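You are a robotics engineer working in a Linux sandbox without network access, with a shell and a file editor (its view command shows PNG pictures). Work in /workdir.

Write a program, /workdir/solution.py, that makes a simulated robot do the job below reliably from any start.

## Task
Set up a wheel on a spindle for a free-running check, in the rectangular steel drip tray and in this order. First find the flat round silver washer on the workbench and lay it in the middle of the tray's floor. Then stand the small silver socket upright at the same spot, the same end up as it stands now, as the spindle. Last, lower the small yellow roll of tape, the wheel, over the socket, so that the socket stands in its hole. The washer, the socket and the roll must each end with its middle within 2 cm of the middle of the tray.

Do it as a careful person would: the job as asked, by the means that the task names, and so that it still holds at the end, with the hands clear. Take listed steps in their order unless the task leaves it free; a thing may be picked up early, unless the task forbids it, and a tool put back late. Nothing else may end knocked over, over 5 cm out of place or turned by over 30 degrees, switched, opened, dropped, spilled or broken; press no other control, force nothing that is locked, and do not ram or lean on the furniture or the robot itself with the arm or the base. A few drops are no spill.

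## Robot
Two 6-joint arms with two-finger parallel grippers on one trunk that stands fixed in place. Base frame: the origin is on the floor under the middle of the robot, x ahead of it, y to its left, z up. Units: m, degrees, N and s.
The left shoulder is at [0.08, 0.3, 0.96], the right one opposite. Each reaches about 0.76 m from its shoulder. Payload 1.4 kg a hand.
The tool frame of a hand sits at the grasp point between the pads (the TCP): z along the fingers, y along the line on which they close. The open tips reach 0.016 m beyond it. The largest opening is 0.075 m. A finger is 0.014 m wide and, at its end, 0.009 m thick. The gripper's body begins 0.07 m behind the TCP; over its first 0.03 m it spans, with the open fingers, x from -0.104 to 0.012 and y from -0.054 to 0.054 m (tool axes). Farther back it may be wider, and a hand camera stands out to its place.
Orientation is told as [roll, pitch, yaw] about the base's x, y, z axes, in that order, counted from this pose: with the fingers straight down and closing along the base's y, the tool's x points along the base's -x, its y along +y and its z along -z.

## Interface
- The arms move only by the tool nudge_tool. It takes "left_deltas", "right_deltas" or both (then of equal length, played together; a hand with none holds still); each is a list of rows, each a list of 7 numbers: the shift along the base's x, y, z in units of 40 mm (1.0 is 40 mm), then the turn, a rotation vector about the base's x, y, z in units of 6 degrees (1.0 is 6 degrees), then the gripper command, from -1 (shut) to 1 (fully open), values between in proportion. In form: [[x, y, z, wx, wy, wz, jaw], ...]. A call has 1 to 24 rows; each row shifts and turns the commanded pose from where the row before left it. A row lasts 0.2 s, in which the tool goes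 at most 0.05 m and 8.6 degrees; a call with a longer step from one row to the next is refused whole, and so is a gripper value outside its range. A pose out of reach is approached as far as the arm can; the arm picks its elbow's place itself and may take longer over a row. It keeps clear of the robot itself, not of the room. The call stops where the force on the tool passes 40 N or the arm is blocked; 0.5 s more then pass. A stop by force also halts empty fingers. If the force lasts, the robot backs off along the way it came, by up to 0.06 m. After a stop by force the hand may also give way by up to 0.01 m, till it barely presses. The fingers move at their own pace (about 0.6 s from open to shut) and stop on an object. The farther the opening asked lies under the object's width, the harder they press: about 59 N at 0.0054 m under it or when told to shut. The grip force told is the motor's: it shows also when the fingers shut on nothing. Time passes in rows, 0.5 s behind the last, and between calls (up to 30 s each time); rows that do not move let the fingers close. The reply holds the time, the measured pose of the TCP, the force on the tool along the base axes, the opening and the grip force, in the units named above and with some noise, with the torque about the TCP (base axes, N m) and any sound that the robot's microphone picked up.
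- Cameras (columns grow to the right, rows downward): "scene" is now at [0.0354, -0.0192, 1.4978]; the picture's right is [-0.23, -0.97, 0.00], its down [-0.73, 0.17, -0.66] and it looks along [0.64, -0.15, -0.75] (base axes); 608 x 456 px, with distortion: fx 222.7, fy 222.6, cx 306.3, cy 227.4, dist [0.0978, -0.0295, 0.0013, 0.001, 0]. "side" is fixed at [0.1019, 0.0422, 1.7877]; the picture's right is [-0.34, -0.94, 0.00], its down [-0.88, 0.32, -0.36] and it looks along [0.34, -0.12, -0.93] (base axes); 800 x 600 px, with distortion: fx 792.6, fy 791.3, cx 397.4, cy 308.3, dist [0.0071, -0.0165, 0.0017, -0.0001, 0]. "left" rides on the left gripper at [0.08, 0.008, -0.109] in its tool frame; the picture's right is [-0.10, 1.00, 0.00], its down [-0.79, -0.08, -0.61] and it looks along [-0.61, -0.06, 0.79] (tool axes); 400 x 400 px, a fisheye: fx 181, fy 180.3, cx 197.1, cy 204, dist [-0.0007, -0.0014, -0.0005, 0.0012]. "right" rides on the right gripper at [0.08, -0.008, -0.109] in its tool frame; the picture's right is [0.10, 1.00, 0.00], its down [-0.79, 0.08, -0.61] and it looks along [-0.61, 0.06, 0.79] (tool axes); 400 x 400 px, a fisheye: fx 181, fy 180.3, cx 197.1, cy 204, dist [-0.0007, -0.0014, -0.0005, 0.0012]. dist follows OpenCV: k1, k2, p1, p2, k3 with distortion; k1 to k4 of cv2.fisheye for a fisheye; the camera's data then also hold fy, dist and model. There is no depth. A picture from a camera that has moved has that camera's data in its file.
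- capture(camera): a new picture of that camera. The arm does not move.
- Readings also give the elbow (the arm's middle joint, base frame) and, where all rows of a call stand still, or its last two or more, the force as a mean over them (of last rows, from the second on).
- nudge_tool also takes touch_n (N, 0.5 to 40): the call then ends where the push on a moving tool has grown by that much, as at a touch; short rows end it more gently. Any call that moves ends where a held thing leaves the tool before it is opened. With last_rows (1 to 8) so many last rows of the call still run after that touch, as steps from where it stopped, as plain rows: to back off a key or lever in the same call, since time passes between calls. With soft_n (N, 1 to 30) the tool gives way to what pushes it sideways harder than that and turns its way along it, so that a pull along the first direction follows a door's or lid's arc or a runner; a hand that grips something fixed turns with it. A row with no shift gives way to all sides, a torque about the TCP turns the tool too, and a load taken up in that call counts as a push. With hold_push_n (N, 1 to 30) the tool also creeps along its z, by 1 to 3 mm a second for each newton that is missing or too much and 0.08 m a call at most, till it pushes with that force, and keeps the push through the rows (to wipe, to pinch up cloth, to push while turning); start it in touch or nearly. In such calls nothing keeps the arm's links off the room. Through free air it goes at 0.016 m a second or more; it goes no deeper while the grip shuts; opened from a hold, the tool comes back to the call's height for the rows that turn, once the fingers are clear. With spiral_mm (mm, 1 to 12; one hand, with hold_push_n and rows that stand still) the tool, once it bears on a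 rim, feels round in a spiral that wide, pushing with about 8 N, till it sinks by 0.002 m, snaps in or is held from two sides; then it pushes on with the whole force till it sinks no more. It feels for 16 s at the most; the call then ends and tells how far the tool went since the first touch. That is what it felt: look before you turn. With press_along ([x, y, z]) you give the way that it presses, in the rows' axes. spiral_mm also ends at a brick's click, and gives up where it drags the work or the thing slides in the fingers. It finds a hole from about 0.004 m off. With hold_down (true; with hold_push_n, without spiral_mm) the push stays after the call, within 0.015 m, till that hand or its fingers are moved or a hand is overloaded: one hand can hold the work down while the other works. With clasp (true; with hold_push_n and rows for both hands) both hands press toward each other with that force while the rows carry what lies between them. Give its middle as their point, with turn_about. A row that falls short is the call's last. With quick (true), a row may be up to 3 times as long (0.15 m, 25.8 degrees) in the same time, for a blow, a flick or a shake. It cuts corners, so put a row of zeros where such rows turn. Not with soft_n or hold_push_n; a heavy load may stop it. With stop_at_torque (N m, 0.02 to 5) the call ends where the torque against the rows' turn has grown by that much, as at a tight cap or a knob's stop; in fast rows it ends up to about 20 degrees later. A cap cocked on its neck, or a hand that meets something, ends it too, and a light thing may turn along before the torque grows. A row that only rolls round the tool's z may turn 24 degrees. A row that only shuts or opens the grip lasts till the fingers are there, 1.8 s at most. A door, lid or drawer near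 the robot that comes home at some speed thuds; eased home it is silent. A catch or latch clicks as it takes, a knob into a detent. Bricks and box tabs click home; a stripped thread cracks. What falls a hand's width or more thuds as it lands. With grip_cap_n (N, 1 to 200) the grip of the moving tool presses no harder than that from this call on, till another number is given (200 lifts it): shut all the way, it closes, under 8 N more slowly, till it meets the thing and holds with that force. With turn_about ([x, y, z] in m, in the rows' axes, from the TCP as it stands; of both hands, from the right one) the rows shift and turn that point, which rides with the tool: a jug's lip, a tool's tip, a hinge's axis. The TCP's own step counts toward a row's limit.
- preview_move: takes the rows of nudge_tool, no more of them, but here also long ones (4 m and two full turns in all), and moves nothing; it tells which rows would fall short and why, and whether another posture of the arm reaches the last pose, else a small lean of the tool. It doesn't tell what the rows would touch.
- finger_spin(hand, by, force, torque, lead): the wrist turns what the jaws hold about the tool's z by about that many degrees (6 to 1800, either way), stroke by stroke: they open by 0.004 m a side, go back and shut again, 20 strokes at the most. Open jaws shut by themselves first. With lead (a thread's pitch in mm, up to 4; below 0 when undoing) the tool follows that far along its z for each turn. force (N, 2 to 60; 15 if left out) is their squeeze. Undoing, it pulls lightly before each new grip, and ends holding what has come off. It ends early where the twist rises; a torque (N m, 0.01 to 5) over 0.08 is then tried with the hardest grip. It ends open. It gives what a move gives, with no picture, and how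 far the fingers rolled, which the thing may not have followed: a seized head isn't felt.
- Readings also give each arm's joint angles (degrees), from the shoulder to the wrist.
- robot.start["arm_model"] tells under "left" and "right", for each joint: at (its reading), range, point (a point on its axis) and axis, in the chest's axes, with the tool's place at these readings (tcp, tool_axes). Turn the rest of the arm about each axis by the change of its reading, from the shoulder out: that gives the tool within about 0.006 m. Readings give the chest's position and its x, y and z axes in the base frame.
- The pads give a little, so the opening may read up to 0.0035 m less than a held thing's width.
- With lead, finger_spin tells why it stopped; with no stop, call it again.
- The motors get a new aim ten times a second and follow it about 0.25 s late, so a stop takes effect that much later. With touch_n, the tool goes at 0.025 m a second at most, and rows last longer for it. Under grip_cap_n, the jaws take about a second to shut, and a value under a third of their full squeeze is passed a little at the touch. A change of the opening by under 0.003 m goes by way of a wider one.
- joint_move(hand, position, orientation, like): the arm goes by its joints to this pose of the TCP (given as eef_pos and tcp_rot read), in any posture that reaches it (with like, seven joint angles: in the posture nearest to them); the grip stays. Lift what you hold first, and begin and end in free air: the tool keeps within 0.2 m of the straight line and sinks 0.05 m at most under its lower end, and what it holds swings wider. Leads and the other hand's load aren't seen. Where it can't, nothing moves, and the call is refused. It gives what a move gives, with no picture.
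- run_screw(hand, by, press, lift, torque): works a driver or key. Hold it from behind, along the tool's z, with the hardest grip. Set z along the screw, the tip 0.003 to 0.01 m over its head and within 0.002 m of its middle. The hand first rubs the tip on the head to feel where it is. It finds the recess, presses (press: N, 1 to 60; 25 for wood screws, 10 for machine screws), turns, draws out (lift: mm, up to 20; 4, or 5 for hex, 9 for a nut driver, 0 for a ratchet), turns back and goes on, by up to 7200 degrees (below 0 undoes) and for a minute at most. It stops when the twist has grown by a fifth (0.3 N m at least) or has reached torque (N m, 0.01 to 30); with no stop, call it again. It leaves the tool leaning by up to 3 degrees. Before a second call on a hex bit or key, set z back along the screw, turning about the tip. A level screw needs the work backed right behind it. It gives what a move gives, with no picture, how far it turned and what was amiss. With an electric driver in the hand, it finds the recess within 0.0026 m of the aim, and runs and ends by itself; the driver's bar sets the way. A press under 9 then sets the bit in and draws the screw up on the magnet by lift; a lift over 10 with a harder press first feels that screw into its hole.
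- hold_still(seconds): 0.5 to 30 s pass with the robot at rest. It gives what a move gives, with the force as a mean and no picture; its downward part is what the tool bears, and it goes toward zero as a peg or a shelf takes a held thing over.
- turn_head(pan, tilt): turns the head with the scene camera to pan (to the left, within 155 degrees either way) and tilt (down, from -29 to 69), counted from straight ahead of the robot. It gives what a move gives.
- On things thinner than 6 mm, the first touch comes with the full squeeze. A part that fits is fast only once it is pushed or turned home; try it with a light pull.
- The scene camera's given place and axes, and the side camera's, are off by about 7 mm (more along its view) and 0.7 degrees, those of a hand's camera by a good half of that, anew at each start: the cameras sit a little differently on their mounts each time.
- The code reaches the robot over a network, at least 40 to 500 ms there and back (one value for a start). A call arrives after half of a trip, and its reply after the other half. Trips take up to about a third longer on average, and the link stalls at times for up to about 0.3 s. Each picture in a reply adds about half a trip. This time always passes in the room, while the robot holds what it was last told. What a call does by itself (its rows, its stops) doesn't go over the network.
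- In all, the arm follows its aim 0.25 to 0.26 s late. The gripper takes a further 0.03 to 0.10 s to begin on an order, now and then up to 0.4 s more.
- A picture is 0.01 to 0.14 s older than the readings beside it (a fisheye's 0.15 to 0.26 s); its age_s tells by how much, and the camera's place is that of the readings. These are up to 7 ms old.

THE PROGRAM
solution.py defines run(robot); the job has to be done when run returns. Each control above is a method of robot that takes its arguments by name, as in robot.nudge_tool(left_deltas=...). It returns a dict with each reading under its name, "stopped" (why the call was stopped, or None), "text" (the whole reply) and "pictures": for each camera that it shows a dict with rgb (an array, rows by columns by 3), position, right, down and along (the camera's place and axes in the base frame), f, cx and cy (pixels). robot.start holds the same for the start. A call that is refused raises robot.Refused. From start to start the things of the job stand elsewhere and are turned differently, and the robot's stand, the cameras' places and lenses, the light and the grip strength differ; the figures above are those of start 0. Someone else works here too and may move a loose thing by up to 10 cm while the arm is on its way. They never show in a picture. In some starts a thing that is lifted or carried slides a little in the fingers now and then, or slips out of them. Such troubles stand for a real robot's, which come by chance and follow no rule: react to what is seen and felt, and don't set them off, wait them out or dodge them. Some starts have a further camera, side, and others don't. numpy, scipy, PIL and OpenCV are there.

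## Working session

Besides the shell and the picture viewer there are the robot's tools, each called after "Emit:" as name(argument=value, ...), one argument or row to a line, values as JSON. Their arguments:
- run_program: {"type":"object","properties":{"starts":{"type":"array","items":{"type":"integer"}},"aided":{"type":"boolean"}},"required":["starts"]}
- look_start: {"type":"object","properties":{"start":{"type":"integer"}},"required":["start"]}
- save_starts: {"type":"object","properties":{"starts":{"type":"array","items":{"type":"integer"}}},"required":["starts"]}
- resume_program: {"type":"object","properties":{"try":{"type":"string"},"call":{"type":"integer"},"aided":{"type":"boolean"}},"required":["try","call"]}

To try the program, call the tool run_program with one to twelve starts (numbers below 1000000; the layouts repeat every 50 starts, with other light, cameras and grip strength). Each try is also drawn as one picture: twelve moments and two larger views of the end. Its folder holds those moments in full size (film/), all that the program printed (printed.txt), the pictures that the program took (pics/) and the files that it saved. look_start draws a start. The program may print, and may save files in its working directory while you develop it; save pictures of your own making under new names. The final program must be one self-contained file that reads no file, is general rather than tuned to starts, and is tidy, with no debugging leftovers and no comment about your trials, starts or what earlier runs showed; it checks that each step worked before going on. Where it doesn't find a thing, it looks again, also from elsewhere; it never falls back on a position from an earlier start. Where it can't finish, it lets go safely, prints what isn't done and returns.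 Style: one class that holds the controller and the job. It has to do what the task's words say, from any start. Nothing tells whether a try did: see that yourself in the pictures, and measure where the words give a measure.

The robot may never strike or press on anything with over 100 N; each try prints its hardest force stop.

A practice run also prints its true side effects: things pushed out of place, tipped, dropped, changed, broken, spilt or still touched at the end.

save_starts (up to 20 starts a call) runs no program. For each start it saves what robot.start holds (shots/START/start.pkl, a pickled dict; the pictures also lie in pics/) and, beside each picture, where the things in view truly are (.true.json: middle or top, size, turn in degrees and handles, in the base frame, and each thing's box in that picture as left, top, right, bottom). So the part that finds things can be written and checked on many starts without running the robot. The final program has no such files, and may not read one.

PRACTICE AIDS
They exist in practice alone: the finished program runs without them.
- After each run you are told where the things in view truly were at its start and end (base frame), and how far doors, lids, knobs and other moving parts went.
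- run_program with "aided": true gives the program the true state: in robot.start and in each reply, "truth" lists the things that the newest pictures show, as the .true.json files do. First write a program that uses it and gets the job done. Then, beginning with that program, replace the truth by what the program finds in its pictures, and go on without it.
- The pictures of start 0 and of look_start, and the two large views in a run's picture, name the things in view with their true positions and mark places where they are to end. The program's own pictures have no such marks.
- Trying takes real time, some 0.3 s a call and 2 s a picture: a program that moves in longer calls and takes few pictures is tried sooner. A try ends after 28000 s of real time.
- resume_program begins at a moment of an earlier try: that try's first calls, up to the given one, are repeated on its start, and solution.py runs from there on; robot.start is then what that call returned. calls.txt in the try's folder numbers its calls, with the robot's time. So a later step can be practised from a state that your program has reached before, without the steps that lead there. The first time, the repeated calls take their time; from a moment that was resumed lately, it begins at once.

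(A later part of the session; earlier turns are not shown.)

```bash
cd /workdir && ls && wc -l s_geo.py s_vis.py s_job.py dbg.py && cat mk.sh && cat s_geo.py
```

```text
dbg.py
geo.py
kin.py
lib.py
mk.sh
mont.py
old
p1.py
p2.py
p3.py
p4.py
pics
runs
s_geo.py
s_job.py
s_vis.py
shots
sm.py
sol.py
solution.py
start0
summ.py
sv.py
v
zz.py
  124 s_geo.py
  323 s_vis.py
  453 s_job.py
   72 dbg.py
  972 total
cat s_geo.py s_vis.py s_job.py > sol.py; cat sol.py dbg.py $@ > solution.py; python3 -c "import solution"
"""Stacks a washer, a socket and a roll of tape in the middle of the drip tray.

The scene camera gives a rough map of the bench. The hand cameras then measure each part, and
the tray serves them as a landmark that corrects the arms' readings. A part's "spot" is the
middle of its underside. Lengths are in metres and angles in radians.
"""
from types import SimpleNamespace

import cv2
import numpy as np
from scipy.spatial.transform import Rotation

UP = np.array([0.0, 0.0, 1.0])

# The work. Parts are listed in the order in which they go into the tray; `grip` is the height
# of the fingertips' middle over a part's underside, `seat` that of the part over the tray's floor.
BENCH_Z = 0.85
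TRAY_HALF, TRAY_CORNER, TRAY_HEIGHT, TRAY_FLOOR = np.array([0.14, 0.10]), 0.015, 0.05, 0.004
PARTS = {
    "washer": SimpleNamespace(radius=0.012, bore=0.0065, height=0.0025, opening=0.038, grip=0.0065, seat=0.0, ranging=0.0),
    "socket": SimpleNamespace(radius=0.009, bore=0.0062, height=0.028, opening=0.036, grip=0.013, seat=0.0025, ranging=0.3),
    "tape": SimpleNamespace(radius=0.031, bore=0.0175, height=0.019, opening=0.075, grip=0.0105, seat=0.0, ranging=0.7),
}
HOVER = 0.075
CELL = 0.005
MAP_X, MAP_Y = np.arange(0.25, 0.95, CELL), np.arange(-0.7, 0.7, CELL)

# The robot. Shapes are in the tool frame, with a finger's y counted from its pad.
SHOULDERS = {"left": np.array([0.06, 0.3, 0.96]), "right": np.array([0.06, -0.3, 0.96])}
UPPER_ARM, FOREARM, WRIST, ELBOW_STRAIGHT = 0.264, 0.2523, 0.074, 0.24
JOINT_FRICTION = np.radians([0.17, 0.65, 0.4, 0.28, 0.15, 0.1])
FINGERS_DOWN = np.diag([-1.0, 1.0, -1.0])
FULL_OPENING, TIP, TIP_RADIUS = 0.075, 0.0095, 0.0065
FINGER_EDGES = [[(0.0025, 0, 0.0158), (-0.0165, 0, 0.0038)], [(0.0055, 0.0035, 0.0133), (0.0055, 0.0072, -0.0082)],
                [(0.0045, 0.001, 0.0168), (0.0045, 0.002, 0.0168)]]
FINGER_HULLS = [[(0.0045, 0, 0.017), (0.0045, 0.003, 0.017), (0.0055, 0.0072, -0.008), (-0.0165, 0, 0.0038), (-0.05, 0, -0.03)],
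                [(0.0055, 0.0072, -0.008), (0.0055, 0.026, -0.055), (0.0055, 0.022, -0.07), (-0.09, 0, -0.07), (-0.05, 0, -0.03)]]
BODY_HULL = [(x, y, z) for x in (0.012, -0.1) for y in (-0.048, 0.048) for z in (-0.067, -0.09)]
FINGER_BALLS = [(0, 0.004, TIP, TIP_RADIUS), (0, 0.005, -0.008, 0.007), (-0.003, 0.009, -0.03, 0.009), (-0.005, 0.015, -0.052, 0.011),
                (-0.02, 0.004, -0.006, 0.006), (-0.04, 0.005, -0.028, 0.007), (-0.065, 0.006, -0.052, 0.008)]
BODY_BALLS = [(x, y, -0.085, 0.018) for x in (-0.004, -0.046, -0.088) for y in (-0.04, 0, 0.04)] + [(-0.044, 0, -0.14, 0.04)]
CAMERA_BALLS = [(0.02, 0, -0.112, 0.011), (0.04, 0, -0.112, 0.011), (0.06, 0, -0.112, 0.011), (0.087, 0, -0.118, 0.021)]
LEANS, TURNS = np.radians(np.arange(0, 57, 4)), np.radians(np.arange(-70, 71, 10))


# ---------------------------------------------------------------- geometry

def turn(rotvec):
    return Rotation.from_rotvec(np.reshape(rotvec, (-1, 3))).as_matrix().reshape(np.shape(rotvec) + (3,))


def rotvec_of(matrix):
    return Rotation.from_matrix(matrix).as_rotvec()


def yaw_matrix(angle):
    return turn(np.asarray(angle, float)[..., None] * UP)


def bearing(v):
    return np.arctan2(v[..., 1], v[..., 0])


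def level_distance(a, b):
    return np.linalg.norm((a - b)[..., :2], axis=-1)


def unit(v):
    return v / (np.linalg.norm(v, axis=-1, keepdims=True) + 1e-12)


def dot(a, b):
    return (a * b).sum(-1)


def grid(*axes):
    return np.stack(np.meshgrid(*axes, indexing="ij"), -1).reshape(-1, len(axes))


def ring(radius, height, count, first=0, last=360):
    """Points on a level circle, or on its arc between two angles in degrees."""
    angles = np.radians(first + (np.arange(count) + 0.5) * (last - first) / count)
    return np.c_[radius * np.cos(angles), radius * np.sin(angles), np.full(count, height)]


def tool_axes(heading, lean):
    """Fingers that close along a level line and point forward of straight down by `lean`."""
    return yaw_matrix(heading) @ turn(np.asarray(lean)[..., None] * [0, -1, 0]) @ FINGERS_DOWN


def grip_position(name, spot, axes):
    """Where the TCP is when the fingers hold a part at this spot."""
    return spot + PARTS[name].grip * UP - TIP * axes[..., 2]


def arm_joints(hand, tcp, axes):
    """The six joint angles for a tool pose, and the distance from shoulder to wrist."""
    x, y, z = np.moveaxis(axes, -1, 0)
    cross_point = tcp - 0.1664 * z - 0.044 * x - SHOULDERS[hand]
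    outward = unit(cross_point * [1, 1, 0])
    sideways = np.cross(UP, outward)
    link = unit(z - dot(z, sideways)[..., None] * sideways)
    wrist = cross_point - WRIST * link
    ahead, above = dot(wrist, outward) - 0.02, wrist[..., 2]
    stretch = np.hypot(ahead, above)
    bend = np.arccos(np.clip((stretch ** 2 - UPPER_ARM ** 2 - FOREARM ** 2) / (2 * UPPER_ARM * FOREARM), -0.999, 0.999))
    shoulder = np.arctan2(ahead, above) - np.arctan2(FOREARM * np.sin(bend), UPPER_ARM + FOREARM * np.cos(bend))
    elbow = bend + ELBOW_STRAIGHT
    pitch = np.arctan2(-link[..., 2], dot(link, outward)) + np.pi / 2 - shoulder - elbow
    hinge = np.cross(link, sideways)
    roll = np.arctan2(dot(hinge, y), -dot(hinge, x))
    return np.stack([bearing(cross_point), shoulder, elbow, pitch, np.arcsin(dot(z, sideways)), roll], -1), stretch


def hand_balls(opening):
    """Balls (x, y, z, radius) that cover the hand, those of its camera last."""
    fingers = [(x, side * (opening / 2 + y), z, r) for side in (-1, 1) for x, y, z, r in FINGER_BALLS]
    return np.array(fingers + BODY_BALLS + CAMERA_BALLS)


def map_value(layer, points):
    rows = np.clip(np.round((points[..., 0] - MAP_X[0]) / CELL).astype(int), 0, len(MAP_X) - 1)
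    cols = np.clip(np.round((points[..., 1] - MAP_Y[0]) / CELL).astype(int), 0, len(MAP_Y) - 1)
    return layer[rows, cols]
```

```bash
cd /workdir && cat s_vis.py
```

```text
# ---------------------------------------------------------------- pictures

def make_view(picture):
    """A picture with its camera's pose, its grey and yellow channels and a mask of usable pixels."""
    rgb = picture["rgb"].astype(np.float32)
    warm = np.minimum(rgb[..., 0], rgb[..., 1])
    rows, cols = warm.shape
    usable = np.zeros((rows, cols), np.float32)
    if picture["model"] == "fisheye":
        cv2.circle(usable, (cols // 2, rows // 2 + 1), cols // 2 - 7, 1, -1)
    else:
        usable[2:-2, 2:-2] = 1
    return dict(picture, position=np.array(picture["position"], float), usable=usable,
                axes=np.array([picture[key] for key in ("right", "down", "along")]),
                grey=cv2.cvtColor(rgb, cv2.COLOR_RGB2GRAY), yellow=255 * (warm - rgb[..., 2]) / (warm + 30))


def project(view, points):
    """Pixel positions of points."""
    q = (points - view["position"]) @ view["axes"].T
    x, y, z, k = q[..., 0], q[..., 1], q[..., 2], view["dist"]
    if view["model"] == "fisheye":
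        r = np.hypot(x, y) + 1e-9
        t = np.arctan2(r, z)
        s = t * t
        gain = t * (1 + s * (k[0] + s * (k[1] + s * (k[2] + s * k[3])))) / r
        u, v = x * gain, y * gain
    else:
        z = np.maximum(z, 1e-3)
        x, y = x / z, y / z
        s = np.minimum(x * x + y * y, 3.0)
        gain = 1 + s * (k[0] + s * (k[1] + s * k[4]))
        u = x * gain + 2 * k[2] * x * y + k[3] * (s + 2 * x * x)
        v = y * gain + 2 * k[3] * x * y + k[2] * (s + 2 * y * y)
    return np.stack([view["f"] * u + view["cx"], view["fy"] * v + view["cy"]], -1)


def sample(image, pixels):
    """Bilinear samples of an image at a two-dimensional array of pixels; zero outside it."""
    return cv2.remap(image, pixels.astype(np.float32), None, cv2.INTER_LINEAR)


def silhouette(view, corners):
    """The pixels that a convex body covers."""
    edges = np.linspace(corners[:, None], corners[None], 6).reshape(-1, 3)
    mask = np.zeros(view["grey"].shape, np.float32)
    return cv2.fillConvexPoly(mask, cv2.convexHull(np.round(project(view, edges)).astype(np.int32)), 1)


def hide(view, bodies):
    """The same view without the pixels that these convex bodies cover."""
    return dict(view, usable=np.prod([view["usable"]] + [1 - silhouette(view, body) for body in bodies], 0))


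def hand_bodies(tcp, axes, opening):
    fingers = [[(x, side * (opening / 2 + y), z) for x, y, z in hull] for side in (-1, 1) for hull in FINGER_HULLS]
    return [np.array(hull) @ axes.T + tcp for hull in fingers + [BODY_HULL]]


def part_body(name, spot, margin=0.001):
    part = PARTS[name]
    return np.vstack([ring(part.radius + margin, height, 16) for height in (0, part.height)]) + spot


def tray_body(tray, margin=0.005):
    return grid([-1, 1], [-1, 1], [0, 1]) * [*(TRAY_HALF + margin), TRAY_HEIGHT] @ tray.rotation.T + tray.centre


# ---------------------------------------------------------------- outlines and their fit

def curve(points, along, out, sign=0, weight=1.0):
    """Edge samples: `sign` says whether the picture gets brighter (1) or darker (-1) toward `out`."""
    n = len(points)
    return dict(points=points, along=np.broadcast_to(along, (n, 3)), out=np.broadcast_to(out, (n, 3)),
                sign=np.full(n, sign), weight=np.full(n, weight))


def joined(curves):
    return {key: np.concatenate([c[key] for c in curves]) for key in curves[0]}


def arc(radius, height, count, first=0, last=360, weight=1.0):
    out = ring(1, 0, count, first, last)
    return curve(radius * out + height * UP, np.cross(UP, out), out, 0, weight)


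def tray_outline(eye, spacing=0.01):
    """The rim, and the foot of each inner wall that an eye (in the tray's frame) sees."""
    curves = []
    for out in ring(1, 0, 4, -45, 315):
        along = np.cross(UP, out)
        reach, span = abs(out[:2]) @ TRAY_HALF, abs(along[:2]) @ TRAY_HALF - TRAY_CORNER
        line = np.linspace(-span, span, int(2 * span / spacing) + 1)[:, None] * along
        inset, inward = (0.0015, -1) if eye @ out < reach else (0, 1)
        curves.append(curve(line + (reach - inset) * out + TRAY_HEIGHT * UP, along, -inward * out, 1))
        foot = line + (reach - 0.004) * out + 0.008 * UP
        at_rim = foot + (eye - foot) * (TRAY_HEIGHT - 0.008) / max(eye[2] - 0.008, 1e-3)
        seen = (np.abs(at_rim[:, :2]) < TRAY_HALF - 0.01).all(1)
        curves.append(curve(foot[seen], along, out + UP, -1, 0.15))
    return joined(curves)


def part_outline(name, eye):
    """The edges of an upright hollow cylinder that an eye (in the part's frame) sees."""
    part = PARTS[name]
    toward = np.degrees(bearing(eye))
    half = np.degrees(np.arccos(min(part.radius / np.hypot(*eye[:2]), 1)))
    curves = [arc(part.radius, part.height, 14, toward + half, toward + 360 - half), arc(part.bore, part.height, 18),
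              arc(part.radius, part.height, 12, toward - half, toward + half, 0.4),
              arc(part.radius, 0, 14, toward - half, toward + half)]
    count = round(3 * part.height / part.radius)
    for out in ring(1, 0, 2, toward - 2 * half, toward + 2 * half):
        curves.append(curve(part.radius * out + (np.arange(count)[:, None] + 0.5) / count * part.height * UP, UP, out))
    return joined(curves)


def finger_outline(opening):
    """The silhouette of both fingertips as the hand's camera sees it, in the tool frame."""
    curves = []
    for side in (-1, 1):
        for ends, out, count, weight in zip(FINGER_EDGES, ([0, -side, 0], [0, side, 0], UP), (14, 14, 2), (1.0, 1.0, 3.0)):
            a, b = (np.array([x, side * (opening / 2 + y), z]) for x, y, z in ends)
            curves.append(curve(np.linspace(a, b, count), unit(b - a), np.array(out, float), 1, weight))
    return joined(curves)


def edge_field(view, blur, channel="grey", faint=3.0):
    """Edge direction per pixel as a doubled-angle vector, of length near 1 on a clear edge."""
    image = cv2.GaussianBlur(view[channel], (0, 0), 0.7)
    gx, gy = (cv2.Sobel(image, cv2.CV_32F, i, 1 - i, scale=0.125) for i in (1, 0))
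    field = np.dstack([gx * gx - gy * gy, 2 * gx * gy]) * (view["usable"] / (gx * gx + gy * gy + faint ** 2))[..., None]
    return cv2.GaussianBlur(field, (0, 0), blur)


def outline_scores(view, field, outline, centres, rotations):
    """How well an outline lies on the picture's edges, for each of many poses."""
    scores = []
    for i in range(0, len(centres), 4000):
        turned = np.swapaxes(rotations[i:i + 4000], 1, 2)
        points = outline["points"] @ turned + centres[i:i + 4000, None]
        pixels = project(view, points)
        t = unit(project(view, points + 1e-3 * outline["along"] @ turned) - pixels)
        f = sample(field, pixels)
        agree = f[..., 0] * (t[..., 1] ** 2 - t[..., 0] ** 2) - f[..., 1] * 2 * t[..., 0] * t[..., 1]
        scores.append(agree @ outline["weight"] / outline["weight"].sum())
    return np.concatenate(scores)


def match_edges(view, channel, outline, centre, rotation, reach):
    """For each outline sample the best edge within `reach` pixels: its pixel, normal, strength and visibility."""
    points = outline["points"] @ rotation.T + centre
    pixels = project(view, points)
    along = unit(project(view, points + 1e-3 * outline["along"] @ rotation.T) - pixels)
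    normal = along[:, ::-1] * [1, -1]
    outward = project(view, points + 1e-3 * outline["out"] @ rotation.T) - pixels
    normal *= np.where(dot(normal, outward) < 0, -1, 1)[:, None]
    steps = np.arange(-reach - 1, reach + 1.01, 0.25)
    line = pixels[:, None] + steps[:, None] * normal[:, None]
    profile = sum(sample(view[channel], line + k * along[:, None]) for k in (-1, 0, 1)) / 3
    slope, steps = (profile[:, 6:] - profile[:, :-6]) / 1.5, steps[3:-3]
    sign = outline["sign"][:, None]
    slope = np.where(sign == 0, np.abs(slope), slope * sign)
    mid = slope[:, 1:-1]
    peaks = np.where((mid >= slope[:, :-2]) & (mid > slope[:, 2:]), np.maximum(mid, 0), 0)
    best = (np.sqrt(peaks) * np.exp(-0.5 * (steps[1:-1] / reach) ** 2)).argmax(1)
    rows = np.arange(len(best))
    before, peak, after = (slope[rows, best + k] for k in (0, 1, 2))
    offset = steps[best + 1] + 0.125 * np.clip((after - before) / (2 * peak - before - after + 1e-6), -1, 1)
    seen = sample(view["usable"], line).min(1) > 0.5
    return pixels + offset[:, None] * normal, normal, peaks[rows, best] * seen, seen


def fit_pose(view, outline_for, centre, rotation, spread, reaches, channel="grey", start=np.zeros(6), pivot=None, faint=4.0):
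    """Refine a rigid pose on the picture's edges. `spread` is the prior's deviation in shift (3) and turn (3)."""
    pivot = centre if pivot is None else pivot
    prior = np.diag(np.asarray(spread, float) ** -2.0)
    change = np.array(start, float)

    def posed(x):
        return pivot + turn(x[3:]) @ (centre - pivot) + x[:3], turn(x[3:]) @ rotation

    def misses(x):
        c, r = posed(x)
        return dot(project(view, outline["points"] @ r.T + c) - found, normal)

    for reach in reaches:
        at, turned = posed(change)
        outline = outline_for((view["position"] - at) @ turned)
        found, normal, strength, seen = match_edges(view, channel, outline, at, turned, reach)
        trust = outline["weight"] * strength ** 2 / (strength ** 2 + faint ** 2)
        miss = misses(change)
        jacobian = np.stack([(misses(change + 1e-5 * e) - miss) / 1e-5 for e in np.eye(6)], 1)
        step = np.zeros(6)
        for _ in range(4):
            w = trust / (1 + ((miss + jacobian @ step) / (0.35 * reach)) ** 2) ** 2
            step = -np.linalg.solve(jacobian.T @ (w[:, None] * jacobian) + prior, jacobian.T @ (w * miss) + prior @ change)
        change = change + step
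    hits = trust @ np.exp(-0.5 * (misses(change) / 0.6) ** 2)
    visible = outline["weight"] @ seen
    at, turned = posed(change)
    return SimpleNamespace(centre=at, rotation=turned, change=change, merit=hits - 0.5 * change @ prior @ change,
                           support=hits / max(visible, 1e-6), shown=visible / outline["weight"].sum())


def best_apart(scores, places, count, apart):
    """Indices of the best scores, no two of whose places lie nearer than `apart`."""
    scores, chosen = scores.copy(), []
    while len(chosen) < count and len(scores) and scores.max() > -1:
        chosen.append(scores.argmax())
        scores[np.linalg.norm(places - places[chosen[-1]], axis=1) < apart] = -1
    return chosen


def facing(view, spots):
    return yaw_matrix(bearing(view["position"] - spots))


def search_tray(view):
    """The best fit of the tray anywhere on the bench."""
    poses = grid(np.arange(0.3, 0.76, 0.012), np.arange(-0.45, 0.45, 0.012), np.radians(np.arange(0, 180, 6)))
    centres = np.c_[poses[:, :2], np.full(len(poses), BENCH_Z)]
    outline = tray_outline(UP, 0.025)
    rim = {key: value[outline["weight"] == 1] for key, value in outline.items()}
    scores = outline_scores(view, edge_field(view, 1.8, faint=8), rim, centres, yaw_matrix(poses[:, 2]))
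    fits = [fit_pose(view, tray_outline, centres[i], yaw_matrix(poses[i, 2]), [0.02, 0.02, 0.008, 0.012, 0.012, 0.1],
                     (4, 3, 2, 2, 1.5, 1.5)) for i in best_apart(scores, poses * [1, 1, 0.15], 8, 0.02)]
    return max(fits, key=lambda fit: fit.merit)


def track_tray(view, tray, tcp, spread):
    """The tray's pose in the view of a hand whose own pose is off by about `spread`."""
    draws = np.random.default_rng(0).normal(size=(6000, 6)) * spread
    turns = turn(draws[:, 3:])
    outline = tray_outline((view["position"] - tray.centre) @ tray.rotation, 0.02)
    scores = outline_scores(view, edge_field(view, 2.5, faint=8), outline,
                            tcp + turns @ (tray.centre - tcp) + draws[:, :3], turns @ tray.rotation)
    starts = [np.zeros(6), *draws[np.argsort(-scores)[:8]]]
    fits = [fit_pose(view, tray_outline, tray.centre, tray.rotation, spread, (8, 6, 4, 3, 2, 2, 1.5), start=start, pivot=tcp)
            for start in starts]
    return max(fits, key=lambda fit: fit.merit)


def fit_fingers(view, opening):
    """Where the fingers appear, against where they should, in a view given in the tool frame."""
    outline = finger_outline(opening)
    ray = unit(TIP * UP - view["position"])
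    across = np.arange(-0.012, 0.0121, 0.001)
    shifts = grid(across, across, np.arange(-0.006, 0.0061, 0.003)) @ np.array([[0, 1, 0], np.cross(ray, [0, 1, 0]), ray])
    points, shade = outline["points"] + shifts[:, None], np.log(view["grey"] + 10)
    outside, inside = (sample(shade, project(view, points + gap * outline["out"])) for gap in (0.002, -0.002))
    best = shifts[(np.minimum(outside - inside, 0.6) @ outline["weight"]).argmax()]
    return fit_pose(view, lambda eye: outline, np.zeros(3), np.eye(3), [0.004] * 3 + [1e-5] * 3, (3, 2, 1.5, 1.5),
                    start=[*best, 0, 0, 0], faint=10)


def fit_part(view, name, expected, spread, spots):
    """The best fit of an upright part's outline, begun from the most promising of these spots."""
    channel, blur, reaches = ("yellow", 1.5, (3, 2, 1.5, 1.5)) if name == "tape" else ("grey", 0.6, (1.5, 1.5, 1, 1))
    outline = part_outline(name, np.array([0.15, 0, 0.15]))
    scores = outline_scores(view, edge_field(view, blur, channel), outline, spots, facing(view, spots))
    fits = []
    for i in best_apart(scores, spots, 5, 0.004):
        fits.append(fit_pose(view, lambda eye: part_outline(name, eye), expected(spots[i]), np.eye(3), spread, reaches, channel,
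                             start=[*(spots[i] - expected(spots[i])), 0, 0, 0], faint=3))
        fits[-1].score = scores[i]
    return max(fits, key=lambda fit: fit.merit)


def spots_around(spot, within, step=0.0015):
    offsets = np.arange(-within, within + step, step)
    spots = spot + grid(offsets, offsets, [0])
    return spots[level_distance(spots, spot) <= within]


# ---------------------------------------------------------------- the bench from afar

def shade_pattern(name):
    """Points on and around a part that faces along x, and how light each looks from the head."""
    part = PARTS[name]
    r, h = part.radius, part.height
    if name == "socket":
        side = np.vstack([ring(r, z, 2, -50, 50) for z in (0.005, 0.01, 0.015, 0.02)])
        zones = [(ring(0.003, h, 6), -1), (side, -0.45)]
    else:
        zones = [(ring((r + part.bore) / 2, h, 14), 1), (ring(part.bore / 4, h, 4), 0)]
    for gap in (0.006, 0.012):
        zones += [(ring(r + gap, 0, 5, -90, 90), 0), (ring(r + gap, h, 5, 90, 270), 0), (ring(r + gap, h / 2, 2), 0)]
    return np.vstack([points for points, _ in zones]), np.concatenate([np.full(len(points), shade) for points, shade in zones])


def shade_scores(view, name, spots):
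    """The correlation of the picture with a part's pattern of light and dark, at each spot."""
    points, shades = shade_pattern(name)
    channel, noise = ("yellow", 15) if name == "tape" else ("grey", 3)
    image, scores = cv2.GaussianBlur(view[channel], (0, 0), 0.4), []
    for some in np.array_split(spots, len(spots) // 8000 + 1):
        seen = sample(image, project(view, points @ np.swapaxes(facing(view, some), 1, 2) + some[:, None]))
        seen -= seen.mean(1, keepdims=True)
        scores.append(seen @ unit(shades - shades.mean()) / np.sqrt(dot(seen, seen) + len(shades) * noise ** 2))
    return np.concatenate(scores)


def map_pixels(view):
    return project(view, grid(MAP_X, MAP_Y, [BENCH_Z]).reshape(len(MAP_X), len(MAP_Y), 3))


def bare_bench(view, tray):
    """The map cells that show bare bench: the wide, smooth patches that reach the tray."""
    pixels = map_pixels(view)
    shade = np.log(cv2.medianBlur(view["rgb"], 3).astype(np.float32) + 20)
    contrast = cv2.morphologyEx(shade, cv2.MORPH_GRADIENT, np.ones((3, 3))).max(2)
    behind_tray = sample(silhouette(view, tray_body(tray)), pixels)
    smooth = (sample(contrast, pixels) < 0.08) & (behind_tray == 0) & (sample(view["usable"], pixels) > 0)
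    smooth = cv2.morphologyEx(smooth.astype(np.uint8), cv2.MORPH_OPEN, cv2.getStructuringElement(cv2.MORPH_ELLIPSE, (7, 7)))
    count, patches = cv2.connectedComponents(smooth, connectivity=4)
    beside_tray = cv2.dilate(behind_tray, np.ones((1, 21))) > 0
    return np.isin(patches, [k for k in range(1, count) if (patches[beside_tray] == k).any() and (patches == k).sum() > 600])


def distance_to(cells):
    return CELL * cv2.distanceTransform((~cells).astype(np.uint8), cv2.DIST_L2, 5)
```

```bash
cd /workdir && cat s_job.py
```

```text
# ---------------------------------------------------------------- the controller and the job

class WheelJob:
    """Works in rounds, each of which picks or puts one part. A setback ends its round with a RuntimeError."""

    ROUNDS = 45
    RELAY_COST = 7.0

    def __init__(self, robot):
        self.robot = robot
        self.readings = robot.start
        self.arms = {hand: self.new_arm(hand) for hand in SHOULDERS}
        self.tray = self.scene = self.bench = self.held = None
        self.spots = dict.fromkeys(PARTS)
        self.ruled_out = {name: [] for name in PARTS}

    def new_arm(self, hand):
        """What is known of an arm: its camera's mount, the errors of its readings and the play left in its joints."""
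        tcp, axes = self.reading(hand)
        view = make_view(self.robot.start["pictures"][hand])
        return SimpleNamespace(lens=(view["position"] - tcp) @ axes, lens_axes=view["axes"] @ axes, lens_support=0.0,
                               bias=np.zeros(3), twist=np.eye(3), levelled=False, slack=np.zeros(6),
                               opening=FULL_OPENING, parked=False)

    # ---- moving

    def reading(self, hand):
        turned = Rotation.from_euler("xyz", self.readings[f"{hand}_tcp_rot"], degrees=True)
        return np.array(self.readings[f"{hand}_eef_pos"]), turned.as_matrix() @ FINGERS_DOWN

    def pose(self, hand):
        tcp, axes = self.reading(hand)
        return tcp + self.arms[hand].bias, axes @ self.arms[hand].twist

    def width(self, hand):
        return self.readings[f"{hand}_grip_width"]

    def play(self, hand, rows):
        """Run rows of shift and turn."""
        arm = self.arms[hand]
        arm.parked = False
        jaw = 2 * arm.opening / FULL_OPENING - 1
        deltas = [[*(row[:3] / 0.04).tolist(), *(np.degrees(row[3:]) / 6).tolist(), jaw] for row in rows]
        for first in range(0, len(deltas), 24):
            self.readings = self.robot.nudge_tool(**{f"{hand}_deltas": deltas[first:first + 24]})
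            if self.readings["stopped"]:
                arm.slack = np.zeros(6)
                raise RuntimeError(f"the {hand} arm stopped: {self.readings['stopped']}")

    def set_opening(self, hand, opening):
        self.arms[hand].opening = opening
        self.play(hand, [np.zeros(6)])

    def step(self, hand, target, axes):
        """One straight move. Its first row takes up the joints' friction, so that the others take effect in full."""
        arm = self.arms[hand]
        tcp, now = self.reading(hand)
        change = np.r_[target - arm.bias - tcp, rotvec_of(axes @ arm.twist.T @ now.T)]
        trials = np.vstack([np.zeros(6), change, 1e-4 * np.eye(6)])
        angles = arm_joints(hand, tcp + trials[:, :3], turn(trials[:, 3:]) @ now)[0]
        wanted, jacobian = angles[1] - angles[0], (angles[2:] - angles[0]).T / 1e-4
        take_up = np.tanh(np.abs(wanted) / 0.003) * (np.sign(wanted) * JOINT_FRICTION - arm.slack)
        lead = np.linalg.lstsq(jacobian, take_up, rcond=1e-3)[0].clip(-0.03, 0.03)
        count = int(max(np.linalg.norm(change[:3]) / 0.03, np.linalg.norm(change[3:]) / 0.12)) + 1
        self.play(hand, [lead, *[change / count] * count, np.zeros(6)])
        made = arm_joints(hand, *self.reading(hand))[0] - angles[0]
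        arm.slack = np.clip(arm.slack + take_up + wanted - made, -JOINT_FRICTION, JOINT_FRICTION)

    def move(self, hand, target, axes, within=0.002):
        """Move through free air, and correct until the pose is reached."""
        for _ in range(5):
            tcp, now = self.pose(hand)
            if np.linalg.norm((target - tcp) * [1, 1, 0.4]) < within and np.linalg.norm(rotvec_of(axes @ now.T)) < 6 * within:
                return
            self.step(hand, target, axes)
        if np.linalg.norm(target - self.pose(hand)[0]) > within + 0.01:
            raise RuntimeError(f"the {hand} hand did not get where it was sent")

    def sink(self, hand, target, axes, beyond=0.0):
        """Go down in short steps. Returns how far the command ran on where something held the hand up, else 0."""
        pressed = 0.0
        while pressed < 0.005:
            height = self.pose(hand)[0][2] - target[2]
            if height + beyond < 0.001:
                return 0.0
            stride = min(np.clip(height / 2, 0.003, 0.009), max(height + beyond, 0.002))
            self.step(hand, target + (height - stride) * UP, axes)
            shortfall = stride - (height - (self.pose(hand)[0][2] - target[2]))
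            pressed = pressed + shortfall if shortfall > stride / 2 else 0.0
        return pressed

    def touch_down(self, hand):
        """The fingertips rest on the bench or the tray's floor, which tells the hand's true height."""
        tcp, axes = self.pose(hand)
        tips = tcp + TIP * axes[:, 2] - TIP_RADIUS * UP
        error = tips - self.on_ground(tips)
        if abs(error[2]) > 0.012:
            raise RuntimeError(f"the {hand} hand met something on its way down")
        self.arms[hand].bias = self.arms[hand].bias - error

    def rise(self, hand):
        """Go straight up until the fingers, and what they hold, are well over the tray's rim."""
        tcp, axes = self.pose(hand)
        height = BENCH_Z + HOVER + 0.018 - tcp[2]
        if height > 0.012:
            self.step(hand, tcp + height * UP, axes)

    def park(self, hand):
        """Swing an arm out to the side, clear of the work and of the head's view."""
        if not self.arms[hand].parked:
            self.rise(hand)
            heading = np.sign(SHOULDERS[hand][1]) * 0.95
            self.step(hand, SHOULDERS[hand] + yaw_matrix(heading) @ [0.33, 0, 0.03], tool_axes(heading, 0.35))
            self.arms[hand].parked = True

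    def travel(self, hand, target, axes):
        for other in SHOULDERS:
            if other != hand:
                self.park(other)
        self.rise(hand)
        self.move(hand, target, axes, 0.005)

    # ---- looking with the head

    def survey(self):
        """Find the tray and the bare bench with the scene camera, and the parts whose spots are unknown."""
        for hand in SHOULDERS:
            self.park(hand)
        for pan, tilt in ((0, 55), (-20, 50), (20, 50)):
            self.robot.turn_head(pan=pan, tilt=tilt)
            view = make_view(self.robot.capture(camera="scene")["pictures"]["scene"])
            fit = search_tray(view)
            if fit.support > 0.65:
                break
        else:
            raise RuntimeError("the tray is not to be seen")
        rotation = yaw_matrix(bearing(fit.rotation[:, 0]))
        righted = rotation @ fit.rotation.T
        centre = view["position"] + righted @ (fit.centre - view["position"])
        lift = (BENCH_Z - centre[2]) * UP
        self.scene = dict(view, position=view["position"] + lift, axes=view["axes"] @ righted.T)
        self.tray = SimpleNamespace(centre=centre + lift, rotation=rotation)
        self.bench = bare_bench(self.scene, self.tray)
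        for name in reversed(PARTS):
            if self.spots[name] is None:
                self.spots[name] = self.likeliest_spot(name)

    def likeliest_spot(self, name):
        """The spot on the bare bench or in the tray that looks most like the part, or None."""
        spots = grid(np.arange(0.28, 0.86, 0.003), np.arange(-0.65, 0.65, 0.003), [BENCH_Z])
        reach = PARTS[name].radius + 0.025
        spots = spots[(map_value(distance_to(self.bench), spots) < reach) | (self.wall_distance(spots) < -0.008)]
        for other, spot in self.spots.items():
            if other != name and spot is not None and self.wall_distance(spot) > 0:
                spots = spots[level_distance(spots, spot) > PARTS[other].radius + 0.008]
        for spot in self.ruled_out[name]:
            spots = spots[level_distance(spots, spot) > 0.025]
        spots = self.on_ground(spots)
        scores = shade_scores(self.scene, name, spots)
        best = best_apart(scores, spots, 8, 0.03)
        bare = [map_value(self.bench, spots[i] + ring(reach + 0.01, 0, 16)).mean() if self.wall_distance(spots[i]) > 0 else 0.5
                for i in best]
        merits = scores[best] + 0.3 * np.array(bare)
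        return spots[best[merits.argmax()]] if merits.max() > 0.8 else None

    # ---- looking with a hand

    def hand_view(self, hand, view):
        """The picture as taken from the hand's corrected pose, without the hand and what it holds."""
        arm, (tcp, axes) = self.arms[hand], self.pose(hand)
        view = dict(view, position=tcp + axes @ arm.lens, axes=arm.lens_axes @ axes.T)
        return hide(view, hand_bodies(tcp, axes, self.width(hand)))

    def look(self, hand):
        """Take a picture with a hand. The fingers in it place the camera, and the tray places the hand."""
        arm = self.arms[hand]
        picture = make_view(self.robot.capture(camera=hand)["pictures"][hand])
        if arm.lens_support < 0.75 and arm.opening > 0:
            fit = fit_fingers(dict(picture, position=arm.lens, axes=arm.lens_axes), self.width(hand))
            if fit.support > max(arm.lens_support, 0.45):
                arm.lens, arm.lens_support = arm.lens - fit.centre, fit.support
        view, (tcp, axes) = self.hand_view(hand, picture), self.pose(hand)
        tray_seen = False
        if view["position"][2] > BENCH_Z + TRAY_HEIGHT + 0.025:
            spread = [0.005, 0.005, 0.004, 0.012, 0.012, 0.012] if arm.levelled else [0.012, 0.012, 0.006, 0.06, 0.06, 0.06]
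            fit = track_tray(hide(view, self.held_bodies()), self.tray, tcp, np.array(spread))
            tray_seen = fit.support > 0.7 and fit.shown > 0.3
            if tray_seen:
                righted = self.tray.rotation @ fit.rotation.T
                arm.bias = arm.bias + self.tray.centre + righted @ (tcp - fit.centre) - tcp
                arm.twist = self.reading(hand)[1].T @ righted @ axes
        return dict(self.hand_view(hand, picture), tray_seen=tray_seen)

    def level(self, hand):
        """Learn how the hand truly lies from a look at the whole tray."""
        toward = self.tray.centre - SHOULDERS[hand]
        heading, reach = bearing(toward), min(np.hypot(*toward[:2]) - 0.03, 0.48)
        for swivel in (0, 0.4, -0.4):
            self.travel(hand, SHOULDERS[hand] + yaw_matrix(heading) @ [reach, 0, 0.01], tool_axes(heading + swivel, 0.42))
            if self.look(hand)["tray_seen"]:
                self.arms[hand].levelled = True
                return
        self.tray = None
        raise RuntimeError("the tray is not where it was")

    def spot_in(self, view, name, within):
        """The part's spot as a hand's picture shows it within that distance of where it is expected, or None."""
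        stacked = self.spots["washer"] is not None and level_distance(self.spots[name], self.spots["washer"]) < 0.012
        seat = PARTS[name].seat * stacked * UP
        spots = spots_around(self.spots[name], within)
        spots = self.on_ground(spots[np.abs(self.wall_distance(spots)) > 0.008]) + seat
        if within < 0.02:
            spots = np.vstack([spots + height * UP for height in (-0.003, 0, 0.003)])
        doubt = 0.0005 + PARTS[name].ranging * (0.001 if view["tray_seen"] else 0.004)
        fit = fit_part(view, name, lambda spot: self.on_ground(spot) + seat, [0.01, 0.01, doubt, 0.015, 0.015, 1e-4], spots)
        return fit.centre if fit.score > 0.3 and fit.support > 0.45 else None

    def sight(self, hand, name, within):
        """Measure a part anew. Returns how far from its expected spot it is."""
        view, expected = self.look(hand), self.spots[name]
        for reach in (within, 0.13):
            spot = self.spot_in(view, name, reach)
            if spot is not None:
                self.spots[name] = spot
                return level_distance(spot, expected)
        self.ruled_out[name].append(expected)
        self.spots[name] = None
        raise RuntimeError(f"the {name} is not where it was expected")

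    def held_spot(self):
        tcp, axes = self.pose(self.held.hand)
        return tcp + axes @ self.held.offset

    def held_bodies(self):
        return [part_body(self.held.name, self.held_spot(), 0.003)] if self.held else []

    def check_hold(self, view):
        """Make sure that the part is still in the fingers, and see how it sits there."""
        name, hand = self.held.name, self.held.hand
        if abs(self.width(hand) + 0.001 - 2 * PARTS[name].radius) > 0.004:
            raise RuntimeError(f"the {name} is not in the fingers")
        axes, spot = self.pose(hand)[1], self.held_spot()
        slides = np.arange(-0.009, 0.0091, 0.001)
        fit = fit_part(view, name, lambda _: spot, [0.003, 0.003, 0.003, 0.03, 0.03, 1e-4], spot + grid(slides, [0], slides) @ axes.T)
        if fit.score > 0.3 and fit.support > 0.55:
            slide, ray = fit.centre - spot, unit(spot - view["position"])
            slide -= (1 - PARTS[name].ranging) * (slide @ ray) * ray
            self.held.offset = self.held.offset + slide @ axes * [1, 0, 1]

    # ---- planning

    def wall_distance(self, points):
        """Level distance to the tray's wall, negative inside."""
        over = np.abs((points - self.tray.centre) @ self.tray.rotation)[..., :2] - TRAY_HALF
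        return np.linalg.norm(np.maximum(over, 0), axis=-1) + np.minimum(over.max(-1), 0)

    def on_ground(self, spots):
        return spots * [1, 1, 0] + (BENCH_Z + TRAY_FLOOR * (self.wall_distance(spots) < 0))[..., None] * UP

    def goal(self, name):
        """Where a part belongs: on the middle of the tray, or of what is stacked there."""
        below = [self.spots[other] for other in list(PARTS)[:list(PARTS).index(name)] if self.in_place(other)]
        return self.on_ground(np.mean(below or [self.tray.centre], 0)) + PARTS[name].seat * UP

    def in_place(self, name):
        spot = self.spots[name]
        if spot is None or self.held and self.held.name == name:
            return False
        allowed = {"washer": 0.013, "socket": 0.006, "tape": 0.008}[name]
        goal = self.goal(name)
        return level_distance(spot, goal) < allowed and level_distance(spot, self.tray.centre) < 0.017 and spot[2] < goal[2] + 0.008

    def clutter(self):
        """The map cells behind the bench's front edge that show neither bench, tray nor part."""
        bodies = [tray_body(self.tray, 0.015)] + [part_body(n, s, 0.015) for n, s in self.spots.items() if s is not None]
        known = self.bench | (sample(hide(self.scene, bodies)["usable"], map_pixels(self.scene)) < 1)
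        cells = ((np.cumsum(known, 0) > 0) & ~known).astype(np.uint8)
        return cv2.morphologyEx(cells, cv2.MORPH_OPEN, np.ones((8, 8))) > 0

    def pose_costs(self, hand, name, spots):
        """The cost and heading of the best way to hold a part at each spot, for each lean."""
        headings = bearing(spots - SHOULDERS[hand])[:, None, None] + TURNS + 0 * LEANS[:, None]
        axes = tool_axes(headings, LEANS[:, None])
        tcp = grip_position(name, spots[:, None, None], axes)
        balls = hand_balls(PARTS[name].opening)
        points = tcp[..., None, :] + balls[:, :3] @ np.swapaxes(axes, -1, -2)
        heights = points[..., 2] - BENCH_Z
        gaps = np.hypot(self.wall_distance(points), np.maximum(heights - TRAY_HEIGHT, 0))
        gaps[..., -1] = np.minimum(gaps[..., -1], heights[..., -1] + 0.008)
        for other in ("socket", "tape"):
            if other != name and self.spots[other] is not None:
                beside = np.maximum(level_distance(points, self.spots[other]) - PARTS[other].radius, 0)
                gaps = np.minimum(gaps, np.hypot(beside, np.maximum(heights - PARTS[other].height, 0)))
        gap = (gaps - balls[:, 3]).min(-1)
        room = np.hypot(map_value(distance_to(self.clutter()), points), np.maximum(heights - 0.125, 0))
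        room = (room - balls[:, 3]).min(-1)
        angles, stretch = arm_joints(hand, tcp + HOVER * UP, axes @ self.arms[hand].twist.T)
        costs = ((np.maximum(0.025 - gap, 0) / 0.007) ** 2 + (np.clip(0.02 - room, 0, 0.03) / 0.017) ** 2
                 + (np.maximum(stretch - 0.47, 0) / 0.02) ** 2 + (TURNS / 0.7) ** 2 + ((LEANS[:, None] - 0.38) / 0.35) ** 2)
        costs[(gap < 0.002) | (stretch > 0.507) | (np.abs(angles[..., 3:]) > [1.45, 1.2, 1.9]).any(-1)] = np.inf
        return costs.min(-1), np.take_along_axis(headings, costs.argmin(-1)[..., None], -1)[..., 0]

    def free_spots(self, name):
        """Spots on the bare bench where a part may be set down for a while."""
        spots = grid(np.arange(0.3, 0.7, 0.03), np.arange(-0.45, 0.45, 0.03), [BENCH_Z])
        return spots[map_value(distance_to(~self.bench), spots) > PARTS[name].radius + 0.02]

    def route(self, name, into_tray):
        """How to take a part and where to put it: in the tray or, if that is awkward, where either hand can take it better."""
        spots = np.array([self.spots[name], self.goal(name)])
        for stops in (spots, np.vstack([spots, self.free_spots(name)])):
            costs, headings = (np.array(both) for both in zip(*(self.pose_costs(hand, name, stops) for hand in SHOULDERS)))
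            taking = costs[:, 0]
            if self.held:
                taking = np.where(np.outer([hand == self.held.hand for hand in SHOULDERS], LEANS == self.held.lean), 0, np.inf)
            onward = (costs + costs[:, 1:2]).min((0, 2)) + self.RELAY_COST
            onward[:2] = np.inf, 0 if into_tray else np.inf
            total = taking[:, None] + costs + onward[:, None]
            if total.min() < self.RELAY_COST:
                break
        if np.isinf(total.min()):
            raise RuntimeError(f"there is no way to move the {name}")
        arm, stop, lean = np.unravel_index(total.argmin(), total.shape)
        return SimpleNamespace(hand=list(SHOULDERS)[arm], lean=LEANS[lean], spot=stops[stop], into_tray=stop == 1,
                               pick_axes=tool_axes(headings[arm, 0, lean], LEANS[lean]),
                               put_axes=tool_axes(headings[arm, stop, lean], LEANS[lean]))

    # ---- picking and putting

    def pick(self, name, route):
        hand, axes, part = route.hand, route.pick_axes, PARTS[name]

        def over(height):
            return grip_position(name, self.spots[name] + height * UP, axes)

        def follow(within):
            if self.sight(hand, name, within) > 0.015:
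                raise RuntimeError(f"the {name} lies elsewhere, so the move is planned anew")

        self.set_opening(hand, part.opening)
        self.travel(hand, over(HOVER), axes)
        follow(0.04)
        clear = part.height + 0.01 + TIP_RADIUS - part.grip
        self.move(hand, over(clear + 0.005), axes, 0.003)
        follow(0.012)
        feel = 0.012 if part.grip <= TIP_RADIUS else 0.0
        for _ in range(3):
            self.move(hand, over(clear), axes)
            if self.sink(hand, over(0), axes, feel) and feel:
                self.touch_down(hand)
            follow(0.012)
            miss = over(0) - self.pose(hand)[0]
            if np.hypot(*miss[:2]) < 0.0035 and abs(miss[2]) < 0.004:
                break
            self.step(hand, self.pose(hand)[0] + clear * UP, axes)
        else:
            raise RuntimeError(f"the fingers did not come down around the {name}")
        tcp, now = self.pose(hand)
        self.held = SimpleNamespace(name=name, hand=hand, lean=route.lean, offset=(self.spots[name] - tcp) @ now * [1, 0, 1])
        self.set_opening(hand, 0.0)
        self.rise(hand)
        self.check_hold(self.look(hand))

    def put(self, route):
        name, hand, axes = self.held.name, route.hand, route.put_axes
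        spot, below = route.spot, list(PARTS)[:list(PARTS).index(name)] if route.into_tray else []

        def over(height):
            return spot + height * UP - axes @ self.held.offset

        self.travel(hand, over(HOVER), axes)
        view = self.look(hand)
        self.check_hold(view)
        if route.into_tray:
            if not view["tray_seen"]:
                self.tray = None
                raise RuntimeError("the tray is not where it was")
            if below:
                seen = self.spot_in(hide(view, self.held_bodies()), below[-1], 0.012)
                if seen is not None:
                    self.spots[below[-1]] = seen
            spot = self.goal(name)
        clear = 0.016 + (PARTS["socket"].height if "socket" in below else 0)
        for _ in range(3):
            self.move(hand, over(clear), axes)
            self.check_hold(self.look(hand))
            if level_distance(self.held_spot(), spot) < 0.003:
                break
        pressed = self.sink(hand, over(0), axes, 0.014)
        if not pressed or self.held_spot()[2] > spot[2] + 0.008:
            raise RuntimeError(f"the {name} did not come down on its place")
        self.play(hand, [np.r_[pressed * UP, 0, 0, 0]])
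        self.check_hold(self.look(hand))
        self.spots[name] = self.held_spot() * [1, 1, 0] + spot[2] * UP
        self.held = None
        self.set_opening(hand, PARTS[name].opening)
        self.rise(hand)
        seen = self.spot_in(self.look(hand), name, 0.012)
        if seen is not None:
            self.spots[name] = seen

    def recover(self):
        """After a setback, write off a part that has left the fingers and lift the hands."""
        if self.held and abs(self.width(self.held.hand) + 0.001 - 2 * PARTS[self.held.name].radius) > 0.004:
            name, hand = self.held.name, self.held.hand
            self.spots[name], self.held = self.on_ground(self.held_spot()), None
            self.set_opening(hand, PARTS[name].opening)
        for hand in SHOULDERS:
            self.rise(hand)

    # ---- the job

    def work(self):
        """One round. Returns whether the job is done."""
        if self.tray is None:
            self.survey()
        left = [name for name in PARTS if not self.in_place(name)]
        if not left:
            return True
        name = left[0]
        if self.spots[name] is None:
            self.survey()
            if self.spots[name] is None:
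                raise RuntimeError(f"the {name} is not to be seen")
        route = self.route(name, True)
        if self.held:
            self.put(route)
        elif self.arms[route.hand].levelled:
            self.pick(name, route)
        else:
            self.level(route.hand)
        return False

    def run(self):
        troubled = False
        for _ in range(self.ROUNDS):
            try:
                if troubled:
                    troubled = False
                    self.recover()
                if self.work():
                    break
            except RuntimeError as setback:
                print(f"Setback: {setback}.")
                troubled = True
        for hand in SHOULDERS:
            self.park(hand)


def run(robot):
    WheelJob(robot).run()
```

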